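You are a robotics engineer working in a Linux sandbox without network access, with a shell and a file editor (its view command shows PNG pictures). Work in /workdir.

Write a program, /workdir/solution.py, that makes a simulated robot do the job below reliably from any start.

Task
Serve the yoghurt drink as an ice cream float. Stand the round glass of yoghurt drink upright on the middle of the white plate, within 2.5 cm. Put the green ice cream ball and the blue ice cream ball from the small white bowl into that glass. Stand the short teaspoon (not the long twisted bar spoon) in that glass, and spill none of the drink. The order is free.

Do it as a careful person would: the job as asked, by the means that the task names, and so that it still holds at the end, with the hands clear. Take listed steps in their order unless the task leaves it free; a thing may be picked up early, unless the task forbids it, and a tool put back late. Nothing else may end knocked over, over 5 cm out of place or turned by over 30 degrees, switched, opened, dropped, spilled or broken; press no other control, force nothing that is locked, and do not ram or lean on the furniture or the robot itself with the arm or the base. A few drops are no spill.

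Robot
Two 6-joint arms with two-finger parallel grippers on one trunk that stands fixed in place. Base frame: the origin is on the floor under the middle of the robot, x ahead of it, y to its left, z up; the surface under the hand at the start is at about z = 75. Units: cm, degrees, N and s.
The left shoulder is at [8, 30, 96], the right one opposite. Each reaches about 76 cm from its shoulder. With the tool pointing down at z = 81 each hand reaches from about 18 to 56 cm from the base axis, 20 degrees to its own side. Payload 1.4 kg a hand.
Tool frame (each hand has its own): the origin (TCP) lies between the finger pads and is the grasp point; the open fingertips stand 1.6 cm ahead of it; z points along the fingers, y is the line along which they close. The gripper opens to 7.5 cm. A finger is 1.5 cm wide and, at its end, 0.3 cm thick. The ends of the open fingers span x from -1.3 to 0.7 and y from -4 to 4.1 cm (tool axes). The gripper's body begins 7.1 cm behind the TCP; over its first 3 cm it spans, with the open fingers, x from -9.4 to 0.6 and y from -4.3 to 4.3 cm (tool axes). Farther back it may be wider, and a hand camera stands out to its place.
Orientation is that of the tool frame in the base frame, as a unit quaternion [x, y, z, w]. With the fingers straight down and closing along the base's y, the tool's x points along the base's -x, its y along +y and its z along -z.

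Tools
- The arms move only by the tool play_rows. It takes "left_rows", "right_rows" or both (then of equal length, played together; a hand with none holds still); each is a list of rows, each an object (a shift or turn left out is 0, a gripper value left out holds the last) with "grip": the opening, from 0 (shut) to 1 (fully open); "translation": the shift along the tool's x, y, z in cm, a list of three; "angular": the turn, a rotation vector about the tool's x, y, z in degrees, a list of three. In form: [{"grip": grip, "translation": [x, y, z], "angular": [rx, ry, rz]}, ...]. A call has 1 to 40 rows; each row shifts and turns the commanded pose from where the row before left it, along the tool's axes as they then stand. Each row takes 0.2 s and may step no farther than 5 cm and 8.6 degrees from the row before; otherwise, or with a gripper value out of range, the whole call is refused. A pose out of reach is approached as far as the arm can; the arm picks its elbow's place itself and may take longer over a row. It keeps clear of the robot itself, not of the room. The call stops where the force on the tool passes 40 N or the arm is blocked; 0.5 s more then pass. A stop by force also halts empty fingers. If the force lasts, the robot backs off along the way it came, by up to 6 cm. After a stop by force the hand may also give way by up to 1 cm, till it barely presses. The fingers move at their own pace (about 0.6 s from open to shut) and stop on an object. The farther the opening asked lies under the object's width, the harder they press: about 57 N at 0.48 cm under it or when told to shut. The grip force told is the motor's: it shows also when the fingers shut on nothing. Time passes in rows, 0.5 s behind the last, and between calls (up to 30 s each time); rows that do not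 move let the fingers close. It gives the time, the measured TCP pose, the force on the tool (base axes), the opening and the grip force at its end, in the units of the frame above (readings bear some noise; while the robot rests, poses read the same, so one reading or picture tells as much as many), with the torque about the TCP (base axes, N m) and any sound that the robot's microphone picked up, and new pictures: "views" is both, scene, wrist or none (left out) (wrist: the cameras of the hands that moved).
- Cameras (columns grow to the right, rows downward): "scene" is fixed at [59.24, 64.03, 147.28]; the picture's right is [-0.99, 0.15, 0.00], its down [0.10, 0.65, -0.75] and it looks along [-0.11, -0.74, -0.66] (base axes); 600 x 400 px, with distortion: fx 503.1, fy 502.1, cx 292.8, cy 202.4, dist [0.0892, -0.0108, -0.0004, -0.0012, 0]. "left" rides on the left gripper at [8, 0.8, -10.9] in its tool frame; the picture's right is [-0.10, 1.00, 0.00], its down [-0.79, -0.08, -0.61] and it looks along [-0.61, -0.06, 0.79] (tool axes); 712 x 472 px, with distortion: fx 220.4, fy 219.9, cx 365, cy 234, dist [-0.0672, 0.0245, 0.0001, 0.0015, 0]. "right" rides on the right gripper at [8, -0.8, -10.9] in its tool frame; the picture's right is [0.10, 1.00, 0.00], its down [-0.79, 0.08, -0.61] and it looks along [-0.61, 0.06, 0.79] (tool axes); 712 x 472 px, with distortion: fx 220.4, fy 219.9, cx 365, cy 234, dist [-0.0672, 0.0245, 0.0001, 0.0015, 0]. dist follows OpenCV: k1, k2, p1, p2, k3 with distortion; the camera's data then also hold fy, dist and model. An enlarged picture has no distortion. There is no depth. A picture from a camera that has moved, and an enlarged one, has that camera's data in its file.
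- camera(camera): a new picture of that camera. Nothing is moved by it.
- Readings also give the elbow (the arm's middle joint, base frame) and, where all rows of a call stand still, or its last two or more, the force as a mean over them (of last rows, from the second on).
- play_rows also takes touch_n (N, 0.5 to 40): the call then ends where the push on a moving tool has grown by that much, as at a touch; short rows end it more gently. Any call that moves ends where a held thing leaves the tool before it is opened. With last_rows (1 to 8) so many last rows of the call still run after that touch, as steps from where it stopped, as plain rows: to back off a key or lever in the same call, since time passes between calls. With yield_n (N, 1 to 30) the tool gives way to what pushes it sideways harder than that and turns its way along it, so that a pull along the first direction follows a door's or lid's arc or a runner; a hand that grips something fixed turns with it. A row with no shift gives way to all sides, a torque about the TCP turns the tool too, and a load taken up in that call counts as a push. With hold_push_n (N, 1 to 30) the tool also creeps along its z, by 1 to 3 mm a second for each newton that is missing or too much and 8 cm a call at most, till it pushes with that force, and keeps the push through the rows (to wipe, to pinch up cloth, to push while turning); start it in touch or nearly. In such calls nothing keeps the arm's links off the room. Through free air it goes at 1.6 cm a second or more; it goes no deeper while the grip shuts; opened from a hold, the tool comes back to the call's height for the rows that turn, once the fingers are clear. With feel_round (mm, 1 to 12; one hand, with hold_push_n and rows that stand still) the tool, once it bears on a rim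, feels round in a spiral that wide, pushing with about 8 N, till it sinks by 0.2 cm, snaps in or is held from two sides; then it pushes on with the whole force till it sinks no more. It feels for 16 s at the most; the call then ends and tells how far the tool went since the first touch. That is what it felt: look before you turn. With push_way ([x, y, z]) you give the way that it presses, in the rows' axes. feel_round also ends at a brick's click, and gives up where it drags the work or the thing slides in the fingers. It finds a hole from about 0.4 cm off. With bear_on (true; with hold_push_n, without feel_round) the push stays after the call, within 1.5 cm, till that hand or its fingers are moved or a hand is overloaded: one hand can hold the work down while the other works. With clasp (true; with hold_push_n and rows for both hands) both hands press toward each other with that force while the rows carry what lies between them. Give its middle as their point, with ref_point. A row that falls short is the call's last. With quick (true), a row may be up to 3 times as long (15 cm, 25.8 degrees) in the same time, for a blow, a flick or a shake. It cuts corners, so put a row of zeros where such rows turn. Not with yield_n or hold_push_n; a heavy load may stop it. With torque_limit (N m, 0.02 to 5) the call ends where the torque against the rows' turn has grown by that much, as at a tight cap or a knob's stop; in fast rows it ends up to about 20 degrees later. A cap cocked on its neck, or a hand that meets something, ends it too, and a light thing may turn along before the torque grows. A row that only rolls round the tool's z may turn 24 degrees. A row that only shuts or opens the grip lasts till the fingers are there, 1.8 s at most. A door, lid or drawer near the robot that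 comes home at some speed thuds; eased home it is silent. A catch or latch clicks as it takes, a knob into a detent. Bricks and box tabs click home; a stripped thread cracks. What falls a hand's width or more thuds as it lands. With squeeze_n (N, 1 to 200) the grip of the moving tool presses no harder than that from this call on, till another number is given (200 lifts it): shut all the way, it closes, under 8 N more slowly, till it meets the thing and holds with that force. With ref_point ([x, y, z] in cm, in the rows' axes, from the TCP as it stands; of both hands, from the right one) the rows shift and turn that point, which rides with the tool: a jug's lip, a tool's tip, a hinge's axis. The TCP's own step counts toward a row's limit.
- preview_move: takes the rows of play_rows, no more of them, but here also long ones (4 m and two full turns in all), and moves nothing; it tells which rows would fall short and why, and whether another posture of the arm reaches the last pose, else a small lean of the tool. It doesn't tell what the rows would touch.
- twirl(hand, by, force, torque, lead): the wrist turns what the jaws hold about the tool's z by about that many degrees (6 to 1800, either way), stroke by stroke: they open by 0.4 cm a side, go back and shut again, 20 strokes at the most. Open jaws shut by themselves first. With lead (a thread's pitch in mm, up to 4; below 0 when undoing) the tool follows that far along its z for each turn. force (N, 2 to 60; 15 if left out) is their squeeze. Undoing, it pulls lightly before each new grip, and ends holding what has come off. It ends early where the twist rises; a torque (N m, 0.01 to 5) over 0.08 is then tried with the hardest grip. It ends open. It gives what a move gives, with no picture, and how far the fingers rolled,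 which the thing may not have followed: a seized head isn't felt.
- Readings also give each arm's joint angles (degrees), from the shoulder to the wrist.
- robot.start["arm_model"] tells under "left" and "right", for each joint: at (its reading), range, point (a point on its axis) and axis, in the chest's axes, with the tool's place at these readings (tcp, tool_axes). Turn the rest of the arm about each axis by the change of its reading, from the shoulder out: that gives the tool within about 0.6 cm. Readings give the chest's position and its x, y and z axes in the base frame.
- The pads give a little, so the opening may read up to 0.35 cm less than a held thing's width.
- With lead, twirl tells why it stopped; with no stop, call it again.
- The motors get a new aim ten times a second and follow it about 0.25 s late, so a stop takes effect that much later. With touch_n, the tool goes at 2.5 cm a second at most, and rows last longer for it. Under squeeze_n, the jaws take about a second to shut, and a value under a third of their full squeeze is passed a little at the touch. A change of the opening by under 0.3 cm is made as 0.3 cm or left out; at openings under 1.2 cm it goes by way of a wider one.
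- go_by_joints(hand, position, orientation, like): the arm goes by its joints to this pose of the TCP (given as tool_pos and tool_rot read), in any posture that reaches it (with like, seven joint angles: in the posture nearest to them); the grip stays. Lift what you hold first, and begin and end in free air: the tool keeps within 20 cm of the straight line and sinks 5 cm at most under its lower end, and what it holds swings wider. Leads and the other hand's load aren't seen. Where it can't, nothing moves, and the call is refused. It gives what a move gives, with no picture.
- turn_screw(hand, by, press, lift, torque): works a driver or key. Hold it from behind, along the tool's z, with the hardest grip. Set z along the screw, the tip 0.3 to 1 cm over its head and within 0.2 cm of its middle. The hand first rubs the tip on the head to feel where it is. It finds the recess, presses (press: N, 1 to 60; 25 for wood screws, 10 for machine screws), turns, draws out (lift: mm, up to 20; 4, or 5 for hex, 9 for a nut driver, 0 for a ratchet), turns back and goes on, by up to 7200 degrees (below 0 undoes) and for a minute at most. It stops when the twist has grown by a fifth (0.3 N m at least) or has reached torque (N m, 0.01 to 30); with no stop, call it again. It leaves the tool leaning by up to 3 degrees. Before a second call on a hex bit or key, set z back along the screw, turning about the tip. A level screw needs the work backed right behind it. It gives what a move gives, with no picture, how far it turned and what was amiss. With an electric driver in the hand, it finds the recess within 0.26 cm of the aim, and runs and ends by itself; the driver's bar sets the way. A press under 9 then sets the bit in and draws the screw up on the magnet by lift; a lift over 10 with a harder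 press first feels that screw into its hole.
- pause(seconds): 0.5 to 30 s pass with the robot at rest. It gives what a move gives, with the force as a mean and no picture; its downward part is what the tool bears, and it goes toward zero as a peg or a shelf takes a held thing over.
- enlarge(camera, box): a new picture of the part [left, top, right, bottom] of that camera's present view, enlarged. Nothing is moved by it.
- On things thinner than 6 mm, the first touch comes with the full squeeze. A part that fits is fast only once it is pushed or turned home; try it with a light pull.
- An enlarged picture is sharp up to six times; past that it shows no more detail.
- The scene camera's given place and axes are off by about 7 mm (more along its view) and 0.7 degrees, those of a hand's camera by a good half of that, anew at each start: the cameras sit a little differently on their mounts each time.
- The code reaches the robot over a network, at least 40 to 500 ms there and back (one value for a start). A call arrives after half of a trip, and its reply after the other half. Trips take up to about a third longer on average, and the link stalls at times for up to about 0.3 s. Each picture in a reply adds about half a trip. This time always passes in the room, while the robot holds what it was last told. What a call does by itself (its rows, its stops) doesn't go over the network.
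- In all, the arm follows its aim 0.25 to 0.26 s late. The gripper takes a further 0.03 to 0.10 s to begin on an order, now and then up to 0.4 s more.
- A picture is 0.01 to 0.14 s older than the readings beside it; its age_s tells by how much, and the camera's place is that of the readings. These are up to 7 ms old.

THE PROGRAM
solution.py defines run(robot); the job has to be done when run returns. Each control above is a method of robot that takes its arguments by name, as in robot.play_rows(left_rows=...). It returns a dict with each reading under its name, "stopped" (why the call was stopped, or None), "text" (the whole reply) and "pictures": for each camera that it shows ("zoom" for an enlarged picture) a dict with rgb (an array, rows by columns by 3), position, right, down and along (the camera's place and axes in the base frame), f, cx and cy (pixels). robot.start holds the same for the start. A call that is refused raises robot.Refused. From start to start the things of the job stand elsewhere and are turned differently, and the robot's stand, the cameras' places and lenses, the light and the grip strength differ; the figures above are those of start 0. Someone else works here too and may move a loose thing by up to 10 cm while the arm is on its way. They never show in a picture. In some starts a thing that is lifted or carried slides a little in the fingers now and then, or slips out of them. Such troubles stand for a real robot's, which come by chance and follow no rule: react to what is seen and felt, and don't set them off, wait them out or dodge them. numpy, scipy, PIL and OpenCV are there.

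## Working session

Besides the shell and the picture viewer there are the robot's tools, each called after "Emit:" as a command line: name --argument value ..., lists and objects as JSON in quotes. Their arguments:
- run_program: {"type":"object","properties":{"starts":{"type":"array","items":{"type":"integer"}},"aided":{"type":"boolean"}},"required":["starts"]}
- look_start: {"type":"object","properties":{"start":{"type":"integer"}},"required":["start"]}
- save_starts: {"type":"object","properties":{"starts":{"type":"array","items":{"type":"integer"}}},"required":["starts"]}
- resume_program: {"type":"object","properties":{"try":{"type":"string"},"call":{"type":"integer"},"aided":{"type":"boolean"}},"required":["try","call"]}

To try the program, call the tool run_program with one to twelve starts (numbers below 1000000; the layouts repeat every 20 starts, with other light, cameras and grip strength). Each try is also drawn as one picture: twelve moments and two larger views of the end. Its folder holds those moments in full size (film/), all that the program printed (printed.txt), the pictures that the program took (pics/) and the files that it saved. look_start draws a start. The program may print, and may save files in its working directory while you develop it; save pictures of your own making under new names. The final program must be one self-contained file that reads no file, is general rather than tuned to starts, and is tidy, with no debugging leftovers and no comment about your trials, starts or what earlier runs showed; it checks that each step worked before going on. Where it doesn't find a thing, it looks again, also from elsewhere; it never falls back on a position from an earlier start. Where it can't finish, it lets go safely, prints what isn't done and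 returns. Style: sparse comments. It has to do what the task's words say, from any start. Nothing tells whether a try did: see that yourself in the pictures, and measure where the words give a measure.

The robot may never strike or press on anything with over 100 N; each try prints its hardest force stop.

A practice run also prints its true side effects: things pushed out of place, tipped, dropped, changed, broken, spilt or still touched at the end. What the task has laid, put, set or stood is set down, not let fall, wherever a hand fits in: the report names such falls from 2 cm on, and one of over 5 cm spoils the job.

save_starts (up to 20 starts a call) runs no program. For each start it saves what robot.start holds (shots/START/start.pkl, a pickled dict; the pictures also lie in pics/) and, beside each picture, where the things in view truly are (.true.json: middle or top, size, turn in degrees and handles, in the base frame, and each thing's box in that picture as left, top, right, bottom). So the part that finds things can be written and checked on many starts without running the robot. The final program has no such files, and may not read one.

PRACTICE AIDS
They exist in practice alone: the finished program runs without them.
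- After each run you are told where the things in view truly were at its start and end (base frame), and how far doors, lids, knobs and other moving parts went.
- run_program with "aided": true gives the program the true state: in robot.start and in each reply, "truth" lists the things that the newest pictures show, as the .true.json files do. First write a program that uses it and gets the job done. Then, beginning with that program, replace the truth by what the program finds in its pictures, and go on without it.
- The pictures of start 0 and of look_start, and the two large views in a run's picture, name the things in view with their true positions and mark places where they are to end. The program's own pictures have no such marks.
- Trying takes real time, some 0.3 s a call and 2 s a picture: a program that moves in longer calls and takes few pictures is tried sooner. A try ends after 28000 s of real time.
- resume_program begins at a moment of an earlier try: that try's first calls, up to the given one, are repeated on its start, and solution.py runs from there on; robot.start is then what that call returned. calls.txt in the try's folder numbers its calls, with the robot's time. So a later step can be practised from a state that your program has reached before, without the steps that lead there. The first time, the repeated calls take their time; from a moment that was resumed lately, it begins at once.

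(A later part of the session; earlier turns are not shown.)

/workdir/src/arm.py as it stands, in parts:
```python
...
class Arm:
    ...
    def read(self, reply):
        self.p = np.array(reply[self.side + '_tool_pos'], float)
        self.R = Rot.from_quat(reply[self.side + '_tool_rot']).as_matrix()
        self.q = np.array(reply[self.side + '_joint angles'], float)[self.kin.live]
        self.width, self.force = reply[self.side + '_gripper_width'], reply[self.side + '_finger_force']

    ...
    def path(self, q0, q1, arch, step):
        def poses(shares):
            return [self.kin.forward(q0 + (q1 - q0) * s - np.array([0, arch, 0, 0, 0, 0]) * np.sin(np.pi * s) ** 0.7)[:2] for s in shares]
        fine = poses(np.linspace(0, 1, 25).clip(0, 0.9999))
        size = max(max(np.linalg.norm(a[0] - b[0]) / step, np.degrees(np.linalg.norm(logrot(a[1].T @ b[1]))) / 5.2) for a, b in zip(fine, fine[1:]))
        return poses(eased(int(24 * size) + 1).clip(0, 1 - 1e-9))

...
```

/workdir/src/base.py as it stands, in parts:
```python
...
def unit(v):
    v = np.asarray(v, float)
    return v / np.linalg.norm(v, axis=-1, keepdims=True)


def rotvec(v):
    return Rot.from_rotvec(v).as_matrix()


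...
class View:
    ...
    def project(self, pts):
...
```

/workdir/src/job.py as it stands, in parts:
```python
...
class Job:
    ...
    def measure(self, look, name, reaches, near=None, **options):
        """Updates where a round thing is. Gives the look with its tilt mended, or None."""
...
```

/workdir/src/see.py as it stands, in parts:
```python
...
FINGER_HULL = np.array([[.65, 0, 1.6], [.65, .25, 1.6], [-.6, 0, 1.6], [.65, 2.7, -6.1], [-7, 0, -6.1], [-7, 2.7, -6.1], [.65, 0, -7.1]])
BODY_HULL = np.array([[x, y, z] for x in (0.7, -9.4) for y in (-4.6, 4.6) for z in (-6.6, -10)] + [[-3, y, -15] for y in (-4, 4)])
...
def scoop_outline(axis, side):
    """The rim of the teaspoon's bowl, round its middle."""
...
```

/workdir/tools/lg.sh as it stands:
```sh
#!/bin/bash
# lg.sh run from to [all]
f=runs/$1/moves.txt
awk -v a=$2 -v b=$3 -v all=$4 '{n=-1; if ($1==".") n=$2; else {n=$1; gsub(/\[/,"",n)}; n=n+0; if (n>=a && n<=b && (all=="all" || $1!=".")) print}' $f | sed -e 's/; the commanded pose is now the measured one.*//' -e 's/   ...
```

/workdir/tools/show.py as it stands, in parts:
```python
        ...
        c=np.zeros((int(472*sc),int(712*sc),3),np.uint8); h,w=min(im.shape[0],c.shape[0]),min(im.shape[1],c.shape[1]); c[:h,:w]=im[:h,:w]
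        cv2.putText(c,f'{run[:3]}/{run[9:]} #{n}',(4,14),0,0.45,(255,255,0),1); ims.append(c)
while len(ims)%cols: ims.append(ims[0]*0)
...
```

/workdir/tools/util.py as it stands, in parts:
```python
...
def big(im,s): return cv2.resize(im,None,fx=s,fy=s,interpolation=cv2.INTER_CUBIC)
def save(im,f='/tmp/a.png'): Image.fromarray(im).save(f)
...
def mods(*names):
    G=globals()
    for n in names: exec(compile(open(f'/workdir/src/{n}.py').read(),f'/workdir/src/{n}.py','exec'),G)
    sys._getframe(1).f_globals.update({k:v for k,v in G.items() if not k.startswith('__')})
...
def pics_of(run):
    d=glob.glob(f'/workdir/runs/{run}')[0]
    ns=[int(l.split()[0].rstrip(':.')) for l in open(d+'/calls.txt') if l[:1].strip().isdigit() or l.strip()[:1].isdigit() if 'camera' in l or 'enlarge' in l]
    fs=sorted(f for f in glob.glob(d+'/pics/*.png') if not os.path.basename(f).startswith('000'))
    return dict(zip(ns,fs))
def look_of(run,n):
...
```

View /tmp/a.png

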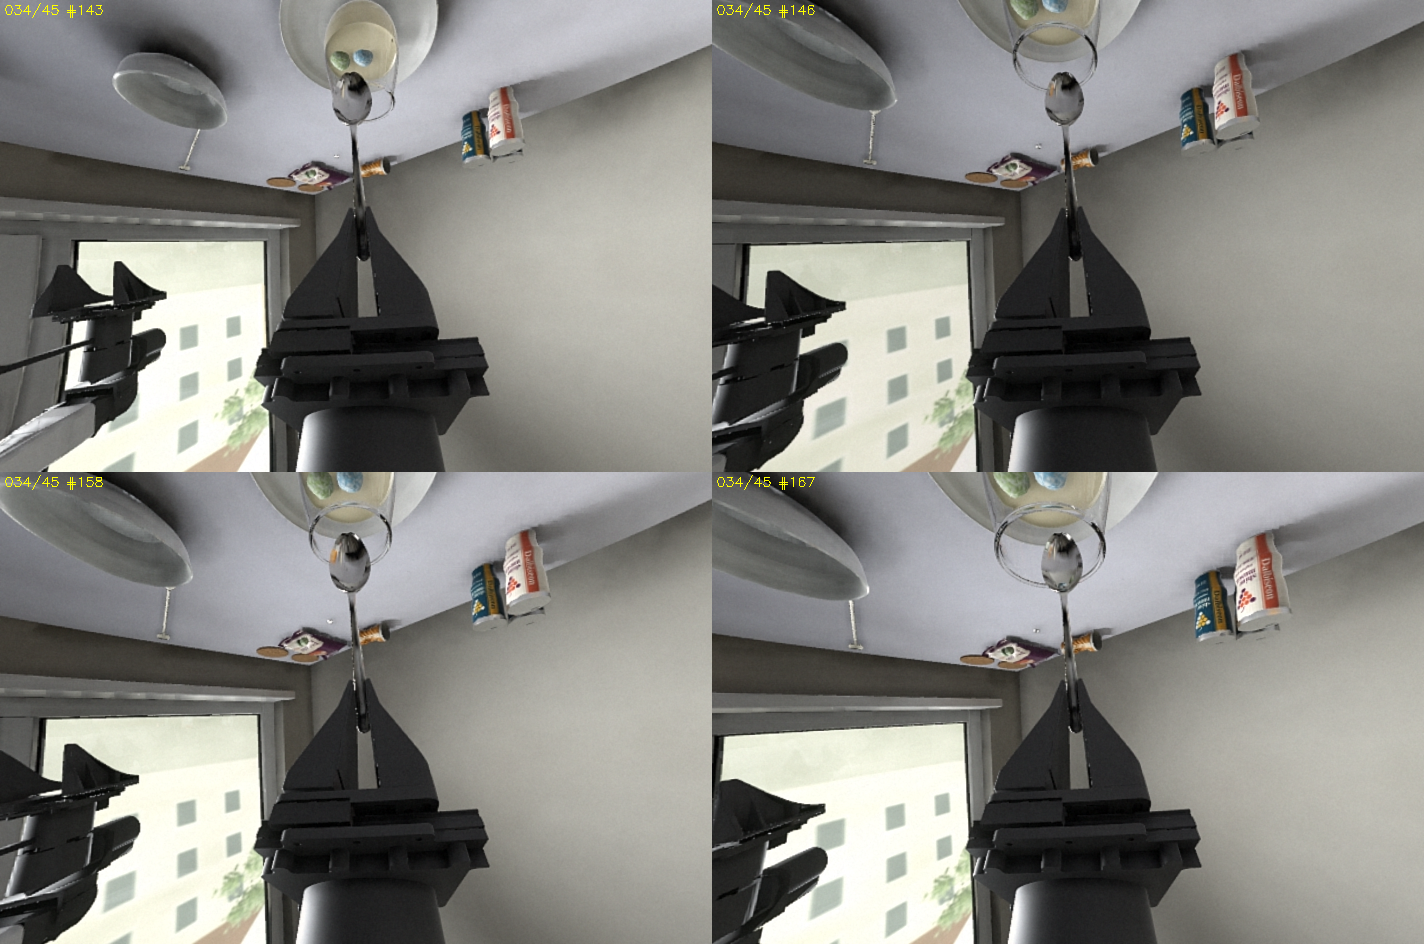

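```bash
cd /workdir; cat > /tmp/t22.py <<'EOF'
import sys,re,time; sys.path.insert(0,'/workdir/tools')
from util import *
mods('base','find','fit','see','arm','room')
TIP=np.array([-0.6,0,1.6]); grip=TIP+[0.2,0,-0.45]
def reopen(L):
    cover = np.zeros(L.rgb.shape[:2], np.uint8); width=L.width
    for hull in ((FINGER_HULL + [0, width / 2, 0]), (FINGER_HULL + [0, width / 2, 0]) * [1, -1, 1], BODY_HULL):
        cv2.fillConvexPoly(cover, cv2.convexHull(L.project(L.tcp + hull @ L.tool.T).astype(np.int32)), 1)
    L.open = cv2.dilate(cover, np.ones((7, 7), np.uint8)) == 0
def fit(L,axis,scoop,reaches):
    for reach in reaches:
        o=scoop_outline(L.tool@axis,L.tool[:,1])
        seen,_,score=L.measure(o,L.tcp+L.tool@scoop,reach,height=reach,lean=0.01)
        scoop=L.tool.T@(seen-L.tcp); axis=unit(scoop-grip)
    return round(score,2),scoop+2*axis
runs=sorted(glob.glob('/workdir/runs/027*')+glob.glob('/workdir/runs/034*'))[int(sys.argv[1])::2]
for run in runs:
    run=run.split('/')[-1]; lines=open(f'/workdir/runs/{run}/moves.txt').read().split('\n'); first=None
    for i,l in enumerate(lines):
        if ' scoop ' in l:
            n=int(l[1:].split()[0]); was=np.array(re.findall(r'was \[(.*)\]',l)[0].split(),float)
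            if first is None or was[1]==0: first=was
            force=[x for x in lines[:i] if ' w=' in x][-1].split(' w=')[1][:10]
            L,F=look_of(run,n); reopen(L)
            ax=unit(first-grip); ln=np.linalg.norm(first-grip)-2
            res=[]
            for d in (-9,0,9,18):
                a=rotvec([0,-np.radians(d),0])@ax
                res.append(fit(L,a,grip+ln*a,(0.8,0.4)))
            b=max(res,key=lambda r:r[0])
            print(run[:3],run[9:],n,force,l.split('scoop')[1].split('was')[0],'| best',b[0],b[1],'droop',round(np.degrees(np.arctan2(*(b[1]-grip)[[2,0]])-np.arctan2(ax[2],ax[0]))),[(r[0],round(float(r[1][2]),1)) for r in res],flush=True)
EOF
(python3 /tmp/t22.py 0 > /tmp/o0.txt &  python3 /tmp/t22.py 1 > /tmp/o1.txt; wait); sort /tmp/o0.txt /tmp/o1.txt | sed 's/  */ /g'
```

```text
027 20 160 0.77 9.4 0.87 [ 8.26 -0.01 6.07] | best 0.87 [ 8.26 -0.01 6.07] droop 1 [(0.59, 5.5), (0.87, 6.1), (0.71, 8.1), (0.7, 8.6)]
027 20 165 0.77 9.5 0.86 [ 8.27 -0.02 6.04] | best 0.86 [ 8.29 -0.01 5.99] droop 0 [(0.86, 6.0), (0.85, 6.1), (0.66, 7.8), (0.67, 9.4)]
027 20 175 0.77 9.6 0.8 [ 8.26 -0.01 6.03] | best 0.79 [ 8.26 -0.01 6.03] droop 0 [(0.65, 5.6), (0.79, 6.0), (0.72, 7.8), (0.59, 8.9)]
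027 21 259 0.74 9.9 0.74 [9.03 0.25 6.17] | best 0.73 [9.02 0.25 6.18] droop -1 [(0.63, 5.1), (0.73, 6.2), (0.65, 8.0), (0.58, 9.0)]
027 21 262 0.74 9.7 0.72 [9.06 0.26 6.07] | best 0.73 [9.06 0.26 6.06] droop -2 [(0.65, 5.2), (0.73, 6.1), (0.62, 8.0), (0.51, 9.4)]
027 21 271 0.74 10.2 0.72 [9. 0.3 6.23] | best 0.72 [9.01 0.3 6.23] droop -1 [(0.64, 5.2), (0.72, 6.2), (0.63, 7.1), (0.62, 9.1)]
027 22 149 0.14 43.0 0.64 [11.38 -0.21 3.74] | best 0.62 [11.35 -0.19 3.84] droop -1 [(0.6, 2.3), (0.62, 3.8), (0.62, 5.4), (0.43, 6.5)]
027 22 151 0.14 43.6 0.58 [12.31 -0.37 4. ] | best 0.59 [12.29 0.05 2.09] droop -10 [(0.59, 2.1), (0.44, 4.0), (0.46, 5.6), (0.49, 6.5)]
027 22 160 0.14 43.4 0.51 [11.71 -0.43 3.82] | best 0.51 [11.7 -0.43 3.8 ] droop -2 [(0.47, 2.2), (0.51, 3.8), (0.38, 4.8), (0.49, 6.7)]
027 29 232 0.76 13.6 0.7 [9.75 0.34 6.28] | best 0.7 [9.75 0.34 6.25] droop -2 [(0.63, 5.4), (0.7, 6.3), (0.64, 8.0), (0.49, 9.5)]
027 29 237 0.76 13.2 0.74 [9.74 0.36 6.29] | best 0.73 [9.75 0.36 6.23] droop -2 [(0.66, 5.4), (0.73, 6.2), (0.67, 8.2), (0.69, 8.1)]
027 29 246 0.76 13.6 0.7 [9.71 0.4 6.47] | best 0.71 [9.72 0.4 6.44] droop -1 [(0.6, 5.3), (0.71, 6.4), (0.59, 8.0), (0.69, 9.4)]
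027 32 147 0.76 13.1 0.74 [10.5 -0.52 4.67] | best 0.74 [10.52 -0.53 4.78] droop -1 [(0.73, 3.9), (0.74, 4.8), (0.67, 5.7), (0.62, 7.7)]
027 32 152 0.76 13.7 0.81 [10.44 -0.45 4.26] | best 0.76 [10.54 -0.53 4.79] droop -1 [(0.7, 3.8), (0.76, 4.8), (0.7, 5.9), (0.61, 7.6)]
027 32 162 0.76 13.3 0.84 [10.44 -0.47 4.37] | best 0.83 [10.56 -0.55 4.95] droop 0 [(0.81, 4.3), (0.83, 5.0), (0.66, 6.2), (np.float64(0.61), 7.0)]
027 34 132 0.78 7.7 0.78 [10.07 -0.54 4.68] | best 0.82 [10.06 -0.54 4.71] droop -5 [(0.82, 4.7), (0.77, 5.2), (0.63, 7.3), (0.61, 8.7)]
027 34 137 0.78 8.1 0.82 [10.04 -0.54 4.68] | best 0.78 [ 9.99 -0.52 4.49] droop -6 [(0.78, 4.5), (0.77, 5.2), (0.61, 7.3), (0.59, 9.0)]
027 34 147 0.78 8.2 0.85 [10.02 -0.52 4.61] | best 0.81 [10. -0.52 4.56] droop -6 [(0.81, 4.6), (0.81, 5.2), (0.62, 6.5), (0.53, 8.8)]
034 43 167 0.8 12.9 0.69 [9.39 0.36 6.65] | best 0.83 [9.61 0.19 4.58] droop -5 [(0.83, 4.6), (0.69, 6.6), (0.68, 6.7), (0.57, 8.5)]
034 43 171 0.8 12.5 0.62 [9.36 0.36 6.74] | best 0.84 [9.62 0.18 4.58] droop -5 [(0.84, 4.6), (0.83, 4.6), (0.6, 7.1), (0.5, 8.3)]
034 43 180 0.8 12.1 0.72 [9.37 0.31 6.73] | best 0.71 [9.64 0.15 4.51] droop -5 [(0.71, 4.5), (0.62, 6.4), (0.69, 6.6), (0.68, 8.2)]
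034 44 228 0.77 7.3 0.71 [9.67 0.46 7.18] | best 0.7 [9.72 0.47 7.02] droop 1 [(0.56, 4.4), (0.7, 7.0), (0.69, 7.2), (0.6, 9.4)]
034 44 230 0.77 7.7 0.64 [9.65 0.47 7.28] | best 0.62 [9.54 0.45 7.66] droop 4 [(0.58, 4.9), (0.48, 6.6), (0.62, 7.7), (0.58, 9.4)]
034 44 239 0.77 7.3 0.65 [9.59 0.45 7.52] | best 0.63 [9.58 0.44 7.58] droop 4 [(0.52, 5.1), (0.49, 6.7), (0.63, 7.6), (0.58, 9.4)]
034 45 143 0.81 8.7 0.57 [8.49 0.23 6.88] | best 0.86 [7.68 0. 8.94] droop 15 [(0.41, 5.2), (0.56, 6.8), (0.79, 8.9), (0.86, 8.9)]
034 45 146 0.81 8.7 0.39 [8.46 0.19 7. ] | best 0.95 [7.66 0.01 9.06] droop 15 [(0.37, 5.4), (0.45, 6.9), (0.88, 8.9), (0.95, 9.1)]
034 45 155 0.81 8.8 0.57 [ 8.81 -0.06 6.67] | best 0.87 [ 8.36 -0.07 8.11] droop 9 [(0.49, 5.2), (0.57, 6.7), (0.87, 8.1), (0.75, 9.1)]
034 45 158 0.81 8.8 0.53 [ 8.55 -0.03 7.65] | best 0.88 [ 8.34 -0.07 8.16] droop 10 [(0.37, 5.0), (0.47, 7.4), (0.88, 8.2), (0.87, 8.2)]
034 45 167 0.81 8.8 0.84 [ 8.32 -0.07 8.27] | best 0.86 [ 8.34 -0.06 8.16] droop 10 [(0.43, 5.1), (0.59, 7.4), (0.86, 8.2), (0.85, 8.1)]
034 46 140 0.75 10.0 0.77 [ 9.4 -0.42 6.08] | best 0.83 [ 9.3 -0.37 5.67] droop -4 [(0.83, 5.7), (0.8, 6.1), (0.63, 7.6), (0.57, 8.9)]
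034 46 143 0.75 9.4 0.87 [ 9.39 -0.45 6.16] | best 0.86 [ 9.39 -0.45 6.14] droop -2 [(0.84, 6.1), (0.86, 6.1), (0.59, 7.6), (0.52, 8.7)]
034 46 152 0.75 10.0 0.83 [ 9.37 -0.47 6.18] | best 0.78 [ 9.45 -0.54 6.64] droop 0 [(0.77, 6.1), (0.78, 6.6), (0.66, 7.7), (0.56, 8.9)]
034 47 166 0.28 12.5 0.52 [9.63 0.21 6.69] | best 0.56 [9.26 0.18 7.96] droop 6 [(0.52, 5.2), (0.53, 6.3), (0.56, 8.0), (0.49, 8.8)]
034 47 169 0.28 11.9 0.5 [10.11 0.66 5.99] | best 0.55 [9.72 0.87 7.17] droop 2 [(0.54, 5.7), (0.49, 6.0), (0.55, 7.2), (0.44, 9.0)]
034 47 178 0.28 11.5 0.51 [ 9.59 -2.49 6.4 ] | best 0.53 [9.8 2.14 5.8 ] droop -4 [(0.52, 4.6), (0.53, 5.8), (0.42, 8.6), (0.42, 8.8)]
034 49 151 0.75 9.9 0.71 [9.59 0.57 5.7 ] | best 0.69 [9.66 0.59 6.01] droop -3 [(0.6, 4.9), (0.69, 6.0), (0.54, 7.7), (0.55, 8.6)]
034 49 156 0.75 9.3 0.68 [9.54 0.54 5.31] | best 0.75 [9.68 0.6 6.09] droop -3 [(0.69, 5.2), (0.75, 6.1), (0.63, 8.2), (0.58, 9.2)]
034 49 165 0.75 9.4 0.63 [9.58 0.55 5.47] | best 0.65 [9.55 0.54 5.2 ] droop -7 [(0.65, 5.2), (0.64, 6.0), (0.54, 7.6), (0.64, 9.2)]
```

```bash
cd /workdir; cat > /tmp/t23.py <<'EOF'
import sys; sys.path.insert(0,'/workdir/tools')
from util import *
ims=[]
for a in sys.argv[1:]:
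    run,ns=a.split(':'); run=run.replace('_','_start'); P=pics_of(run)
    for n in ns.split(','):
        im=np.array(Image.open(P[int(n)]).convert('RGB'))[20:280,290:430]; im=big(im,2.2); cv2.putText(im,f'{run[9:]} #{n}',(4,14),0,0.45,(255,255,0),1); ims.append(im)
save(np.hstack(ims))
EOF
python3 /tmp/t23.py 034_47:166,169,178 027_22:149,151; W=170 tools/lg.sh 034_start47 150 190 all | grep -v "fit \|guess"
```

```text
 . 151 l n=4 p=[43.89 13.99 93.7 ] lag=[-0.31 0.02 0.16] [ 0.1 -0. -0.3] F=[-8.0, 2.7, -1.8] w=7.5 0.0 
 . 153 l n=26 p=[37.37 20.4 86.46] lag=[ 0.01 -0.02 -0.24] [ 0.3 0.3 -0.5] F=[-0.7, -1.8, 1.1] w=3.16 0.1 
[154 274s] spoon plan left (-3.9, 25, 1, 0) False True
 . 155 l n=7 p=[36.8 22.5 80.8] lag=[0.26 0.02 0.35] [ 0.4 -0.2 0.1] F=[0.1, -1.1, 1.8] w=3.16 0.0 
 . 157 l n=3 p=[36.03 22.64 78.08] lag=[0.3 0. 0.23] [ 0.4 -0.2 0.1] F=[0.7, -0.7, 2.4] w=3.16 0.1 
 . 158 l n=2 p=[36.06 22.67 77.59] lag=[0.35 0.02 0.14] [ 0.4 -0.2 -0.1] F=[-0.3, -0.4, 1.7] w=3.16 0.1 
 . 159 l n=2 p=[35.96 22.68 77.25] lag=[0.29 0.04 0.2 ] [ 0.4 -0.2 0.1] F=[0.3, -0.9, 2.9] w=3.16 0.1 
 . 160 l n=2 p=[35.97 22.67 76.95] lag=[0.28 0.05 0.3 ] [ 0.4 -0.2 0.1] F=[0.4, -0.4, 3.0] w=3.16 0.0 
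 . 161 l n=2 p=[35.95 22.62 76.9 ] lag=[0.24 0.01 0.65] [ 0.2 -0.1 0.1] F=[-0.3, -0.8, 4.5] w=3.16 0.0 
 . 162 l n=2 p=[35.94 22.55 76.85] lag=[ 0.23 -0.06 1. ] [-0.8 -0.2 0.2] F=[-1.5, 1.4, 7.8] w=3.16 0.1 
[162 286s] spoon touch True [-0.06 -0.11 0.15]
 . 163 l n=6 p=[36.39 22.56 76.85] lag=[ 0.68 -0.05 1. ] [-1.1 -1.4 0.3] F=[-1.8, 0.6, 5.3] w=0.28 12.4 
 . 164 l n=13 p=[35.41 22.44 87.62] lag=[-0.3 -0.17 -0.38] [-0.3 1.1 -0.1] F=[2.9, 0.8, -2.5] w=0.28 12.3 
 . 165 l n=35 p=[36.43 -1.36 98.67] lag=[-0.13 0.35 -0.16] [0.2 0.9 0.2] F=[-1.2, 2.8, -0.8] w=0.28 12.5 
[166 302s] scoop 0.52 [9.63 0.21 6.69] was [9.13 0. 6.43]
[166 302s] TRUE spoon [36.3, 1.0, 92.5] yaw 148.0 tilt 97 [85.6, 99.4]
 . 167 l n=8 p=[40.59 -7.79 99.53] lag=[0.07 0.18 0.13] [-0.1 -0.1 -0.1] F=[2.3, -2.6, 2.0] w=0.28 12.5 
 . 168 l n=1 p=[40.46 -7.77 99.2 ] lag=[0.13 0.04 0.09] [ 0.1 0.2 -0.2] F=[3.0, -1.9, 1.9] w=0.28 11.9 
[169 307s] scoop 0.5 [10.11 0.66 5.99] was [9.13 0. 6.43]
[169 307s] TRUE spoon [40.5, -5.3, 92.9] yaw 147.0 tilt 96 [86.0, 99.8]
 . 170 l n=4 p=[ 42.46 -10.47 99.3 ] lag=[0.03 0.24 0.12] [-0.2 -0. -0.2] F=[-4.9, 7.2, -2.6] w=0.28 12.3 
 . 171 l n=3 p=[ 42.5 -10.58 98.91] lag=[0.01 0.25 0.43] [-0.2 0.1 -0.2] F=[-0.4, 1.1, 0.3] w=0.28 12.3 
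 . 172 l n=3 p=[ 42.57 -10.76 98.49] lag=[0.04 0.12 0.71] [-0.4 -0.1 -0.2] F=[0.0, 0.9, 1.4] w=0.28 12.0 
 . 173 l n=3 p=[ 42.51 -10.73 97.61] lag=[-0.02 0.1 0.53] [-0.2 -0. -0.1] F=[0.0, 0.4, 2.1] w=0.28 12.6 
 . 174 l n=3 p=[ 42.6 -10.8 97.21] lag=[ 0.04 -0.01 0.83] [-0.4 -0.2 -0.1] F=[1.5, 0.0, 2.2] w=0.28 12.1 
 . 175 l n=3 p=[ 42.57 -10.68 96.39] lag=[0.04 0.03 0.71] [-0.3 -0.1 0. ] F=[-1.0, 0.3, 0.7] w=0.28 11.9 
 . 176 l n=3 p=[ 42.59 -10.65 95.7 ] lag=[0.06 0.06 0.72] [-0.4 -0.2 0.1] F=[3.2, -3.3, 2.2] w=0.28 12.0 
 . 177 l n=3 p=[ 42.53 -10.74 94.99] lag=[ 0.02 -0.02 0.71] [-0.3 -0.1 -0.1] F=[-0.1, -0.2, 1.0] w=0.28 11.5 
[178 321s] scoop 0.51 [ 9.59 -2.49 6.4 ] was [9.13 0. 6.43]
[178 321s] TRUE spoon [42.6, -8.3, 88.7] yaw 147.0 tilt 96 [81.8, 95.6]
 . 179 l n=8 p=[ 41.95 -10.07 91.17] lag=[ 0.11 -0.08 0.76] [-0.4 -0.2 0.1] F=[0.7, -0.9, 1.5] w=0.28 11.9 
 . 180 l n=2 p=[ 41.9 -10.03 90.55] lag=[ 0.11 -0.08 0.59] [-0.2 -0. -0.1] F=[0.4, -0.4, 1.9] w=0.28 12.0 
 . 181 l n=2 p=[ 41.8 -10. 90.23] lag=[ 0.04 -0.07 0.72] [-0.3 -0.1 -0.1] F=[0.5, 0.2, 2.0] w=0.25 12.2 
 . 182 l n=2 p=[ 41.88 -10.09 89.67] lag=[ 0.08 -0.15 0.61] [-0.4 -0.2 -0.1] F=[0.7, -1.5, 3.4] w=0.25 11.8 
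 . 183 l n=2 p=[ 41.87 -10.02 89.28] lag=[ 0.09 -0.13 0.67] [-0.3 -0.1 0. ] F=[0.5, -0.3, 2.0] w=0.25 11.9 
 . 184 l n=2 p=[41.84 -9.97 88.84] lag=[ 0.06 -0.09 0.68] [-0.4 -0.2 0.1] F=[-0.1, 0.1, 1.4] w=0.25 11.8 
[184 332s] spoon in False [-0.02 0.04 0.31]
[185 332s] TRUE spoon [41.9, -7.6, 82.7] yaw 147.0 tilt 97 [75.8, 89.6]
 . 186 l n=4 p=[41.83 -9.96 88.81] lag=[ 0.05 -0.08 0.65] [-0.3 -0.1 -0.1] F=[-0.4, 0.7, 2.0] w=2.57 0.0 
 . 187 l n=7 p=[40.23 -8.37 91.26] lag=[ 0.19 -0.29 -0.4 ] [ 0. 0.3 -0.1] F=[2.8, -3.3, -1.6] w=2.57 0.1 
 . 188 l n=3 p=[38.91 -6.96 94.17] lag=[ 0.26 -0.32 -0.23] [ 0. 0.2 -0.1] F=[4.7, -5.4, -1.5] w=2.57 0.0 
 . 189 l n=6 p=[37.56 -5.18 94.21] lag=[-0.12 -0.13 0.35] [-0.6 -0.5 0.1] F=[0.9, -1.3, 1.1] w=7.5 0.1 
[190 340s] afloat [0.68, 0.62] ['blue', 'glass', 'green', 'spoon']
```

View /tmp/a.png

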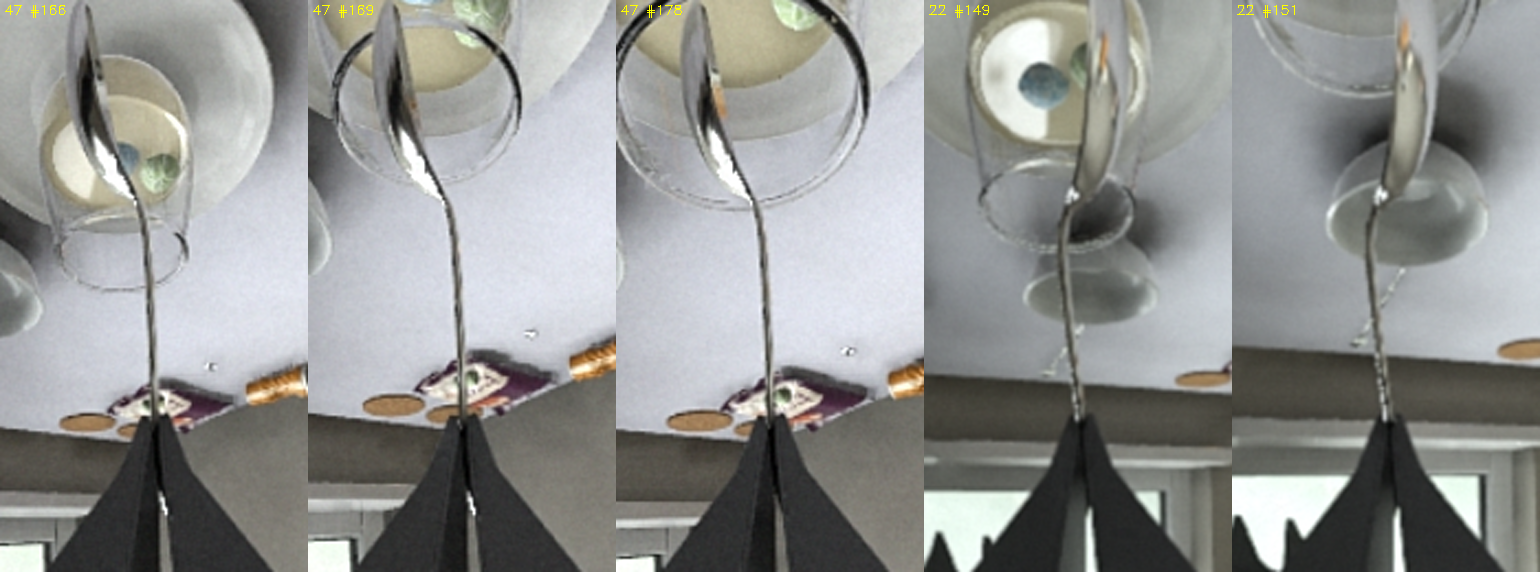

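```bash
cd /workdir; for r in runs/034*; do awk '/spoon touch/{f=1; printf "\n"; next} f&&/ n=6 /{match($0,/w=[0-9.]+ [0-9.]+/); printf "%s | ", substr($0,RSTART,RLENGTH); next} f&&/ n=2 /{next} f&&/^    \./{f=0}' $r/moves.txt; done; echo; W=170 tools/lg.sh 034_start44 55 80 all | grep -v "guess"
```

```text
w=0.61 10.1 | 
w=0.8 12.2 | 
w=0.71 41.0 | w=0.78 7.4 | 
w=0.71 35.8 | w=0.77 7.5 | 
w=0.76 33.9 | w=0.76 36.2 | w=0.81 6.1 | w=0.78 8.9 | 
w=0.75 37.4 | w=0.78 5.5 | w=0.77 10.6 | 
w=0.62 11.9 | 
w=0.28 12.4 | 
w=0.71 23.5 | w=0.71 42.8 | w=0.75 9.4 | 
 . 55 r n=2 p=[ 33.02 -25.75 78.2 ] lag=[0.21 0.02 0.37] [-0.1 -0.6 0.2] F=[-0.4, -0.1, 2.4] w=3.6 0.0 
[55 88s] at ball [ 0.02 -0.01 0.64]
 . 56 r n=2 p=[ 32.96 -25.76 78.11] lag=[0.15 0.01 0.28] [ 0.1 -0.5 0.1] F=[-1.5, 0.1, 1.1] w=2.9 0.0 
 . 57 r n=1 p=[ 33.04 -25.77 77.89] lag=[ 0.23 -0. 0.31] [ 0.1 -0.5 0.1] F=[1.0, 0.8, 1.0] w=2.9 0.0 
 . 58 r n=1 p=[ 32.91 -25.76 77.68] lag=[ 0.15 -0. 0.35] [ 0. -0.4 0.1] F=[-0.4, 0.0, 2.5] w=2.9 0.0 
[58 91s] at ball [-0.09 -0.02 0.12]
 . 59 r n=1 p=[ 32.87 -25.72 77.63] lag=[0.11 0.04 0.3 ] [-0.1 -0.3 0.2] F=[-0.6, -1.5, 1.6] w=2.6 0.1 
 . 60 r n=3 p=[ 33.02 -25.73 77.59] lag=[0.26 0.03 0.26] [ 0. -0.6 0.3] F=[-0.4, -0.9, 1.1] w=2.31 0.8 
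 . 61 r n=11 p=[ 32.45 -25.89 87.36] lag=[-0.31 -0.13 -0.38] [-0.3 0.7 0.3] F=[-1.2, -1.0, -1.8] w=2.31 0.2 
[62 96s] trouble the right hand lost its load
 . 64 r n=8 p=[39.99 -8.28 92.45] lag=[-0.23 -0.15 0.26] [ 0.4 -0.3 0.1] F=[-5.8, -4.4, -2.0] w=7.48 0.1 ['heard: thud']
[65 100s] fit glass [44.29 -5.32 76.03] tilt [-2.5 2. ] score 0.66 d=[-0.11 0.78 0.43] tcp [39.93 -8.33 92.45]
[65 100s] afloat [0.0, 0.0] ['glass', 'green']
[65 100s] fit plate [44.29 -5.28 75.18] tilt [-0.3 0.1] score 0.79 d=[-0.11 0.72 0.18] tcp [39.93 -8.33 92.45]
[65 100s] off the middle [-0. -0.03 0.85]
 . 66 r n=10 p=[43.98 -7.64 93.27] lag=[-0.05 -0.27 0.37] [-0.1 -0.8 -0.7] F=[-7.7, -6.0, -2.5] w=7.48 0.1 
[67 104s] fit glass [44.54 -4.96 75.66] tilt [-1.7 1.1] score 0.64 d=[0.14 1.14 0.06] tcp [43.95 -7.76 93.27]
[67 104s] afloat [0.0, 0.0] ['glass', 'green']
[67 104s] fit plate [44.25 -5.01 75.29] tilt [0.2 0.8] score 0.84 d=[-0.15 0.99 0.29] tcp [43.95 -7.76 93.27]
[67 104s] off the middle [0.29 0.06 0.37]
 . 68 r n=15 p=[33.52 -9.67 88.93] lag=[ 0.04 -0.01 -0.07] [-0.4 0.3 0.3] F=[3.0, 2.8, -1.7] w=7.48 0.1 
[69 109s] fit glass [43.85 -5.17 76.39] tilt [-2.6 2.6] score 0.67 d=[-0.55 0.93 0.79] tcp [33.45 -9.74 88.9 ]
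[69 109s] afloat [0.0, 0.0] ['glass', 'green']
[69 109s] fit plate [44.19 -5.03 75.66] tilt [-0.6 -0.4] score 0.75 d=[-0.21 0.97 0.66] tcp [33.45 -9.74 88.9 ]
[69 109s] off the middle [-0.34 -0.14 0.74]
 . 70 r n=12 p=[ 30.96 -24.49 89.63] lag=[-0.09 -0.07 0.01] [-0.1 -0.5 -0.3] F=[0.1, 2.1, 0.4] w=7.48 0.1 
[71 114s] fit bowl [ 34.26 -23.48 75.72] tilt [-0.3 -0.4] score 0.56 d=[0.26 0.52 0.72] tcp [ 30.91 -24.52 89.64]
[71 114s] fit green [ 33.05 -25.57 77.44] tilt [0. 0.] score 0.83 0.72 d=[0.55 0.53 0.74] tcp [ 30.91 -24.52 89.64]
[71 114s] fit blue [ 35.47 -21.54 77.43] tilt [0. 0.] score 0.89 0.84 d=[0.47 0.46 0.73] tcp [ 30.91 -24.52 89.64]
[71 114s] ball grasp right 0.23 z [ 0.13 0.23 -0.97] x [-0.47 -0.85 -0.26] tilt 0.0
 . 72 r n=10 p=[ 35.03 -21.99 88.39] lag=[-0.27 -0.16 0.1 ] [-0.2 -0. -0.4] F=[-1.6, -1.8, 0.0] w=3.58 0.1 
[73 118s] fit bowl [ 34.68 -23.5 75.39] tilt [-1.3 -1.5] score 0.56 d=[0.68 0.5 0.39] tcp [ 35. -22.11 88.41]
[73 118s] fit green [ 33.35 -25.58 77.09] tilt [0. 0.] score 0.83 0.73 d=[0.85 0.52 0.39] tcp [ 35. -22.11 88.41]
[73 118s] fit blue [ 35.78 -21.52 77.1 ] tilt [0. 0.] score 0.76 0.7 d=[0.78 0.48 0.4 ] tcp [ 35. -22.11 88.41]
 . 74 r n=7 p=[ 36. -21.63 81.58] lag=[ 0.13 -0. 0.54] [ 0. -0.5 -0.2] F=[-0.1, 0.0, 1.4] w=3.58 0.1 
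[75 122s] fit bowl [ 34.14 -23.41 75.07] tilt [0.1 1.6] score 0.45 d=[0.14 0.59 0.07] tcp [ 35.97 -21.7 81.57]
[75 122s] fit bowl [ 34.14 -23.41 75.08] tilt [0.1 1.7] score 0.45 d=[0.14 0.59 0.08] tcp [ 35.97 -21.7 81.57]
[75 122s] fit green [ 32.62 -25.35 76.78] tilt [0. 0.] score 0.71 0.72 d=[0.12 0.75 0.08] tcp [ 35.97 -21.7 81.57]
[75 122s] fit blue [ 35.09 -21.33 76.76] tilt [0. 0.] score 0.63 0.69 d=[0.09 0.67 0.06] tcp [ 35.97 -21.7 81.57]
 . 76 r n=6 p=[ 35.13 -21.73 79.1 ] lag=[ 0.31 -0.11 0.43] [-0. -0.6 -0.1] F=[2.5, -0.5, 0.5] w=3.58 0.1 
 . 77 r n=2 p=[ 35.02 -21.65 78.75] lag=[ 0.31 -0.1 0.38] [ 0. -0.5 0. ] F=[-1.8, -1.3, 2.1] w=3.58 0.1 
 . 78 r n=2 p=[ 34.93 -21.7 78.5 ] lag=[ 0.27 -0.17 0.43] [ 0. -0.5 0. ] F=[0.7, -1.0, 1.6] w=3.58 0.1 
 . 79 r n=2 p=[ 35.04 -21.65 78.2 ] lag=[ 0.37 -0.17 0.43] [ 0. -0.5 0. ] F=[-0.4, -0.3, 2.4] w=3.58 0.0 
[79 129s] at ball [ 0.09 -0.03 0.59]
 . 80 r n=2 p=[ 35.02 -21.63 78.18] lag=[ 0.35 -0.15 0.41] [ 0.1 -0.4 0.1] F=[-0.7, -1.2, 2.1] w=2.88 0.1 
```

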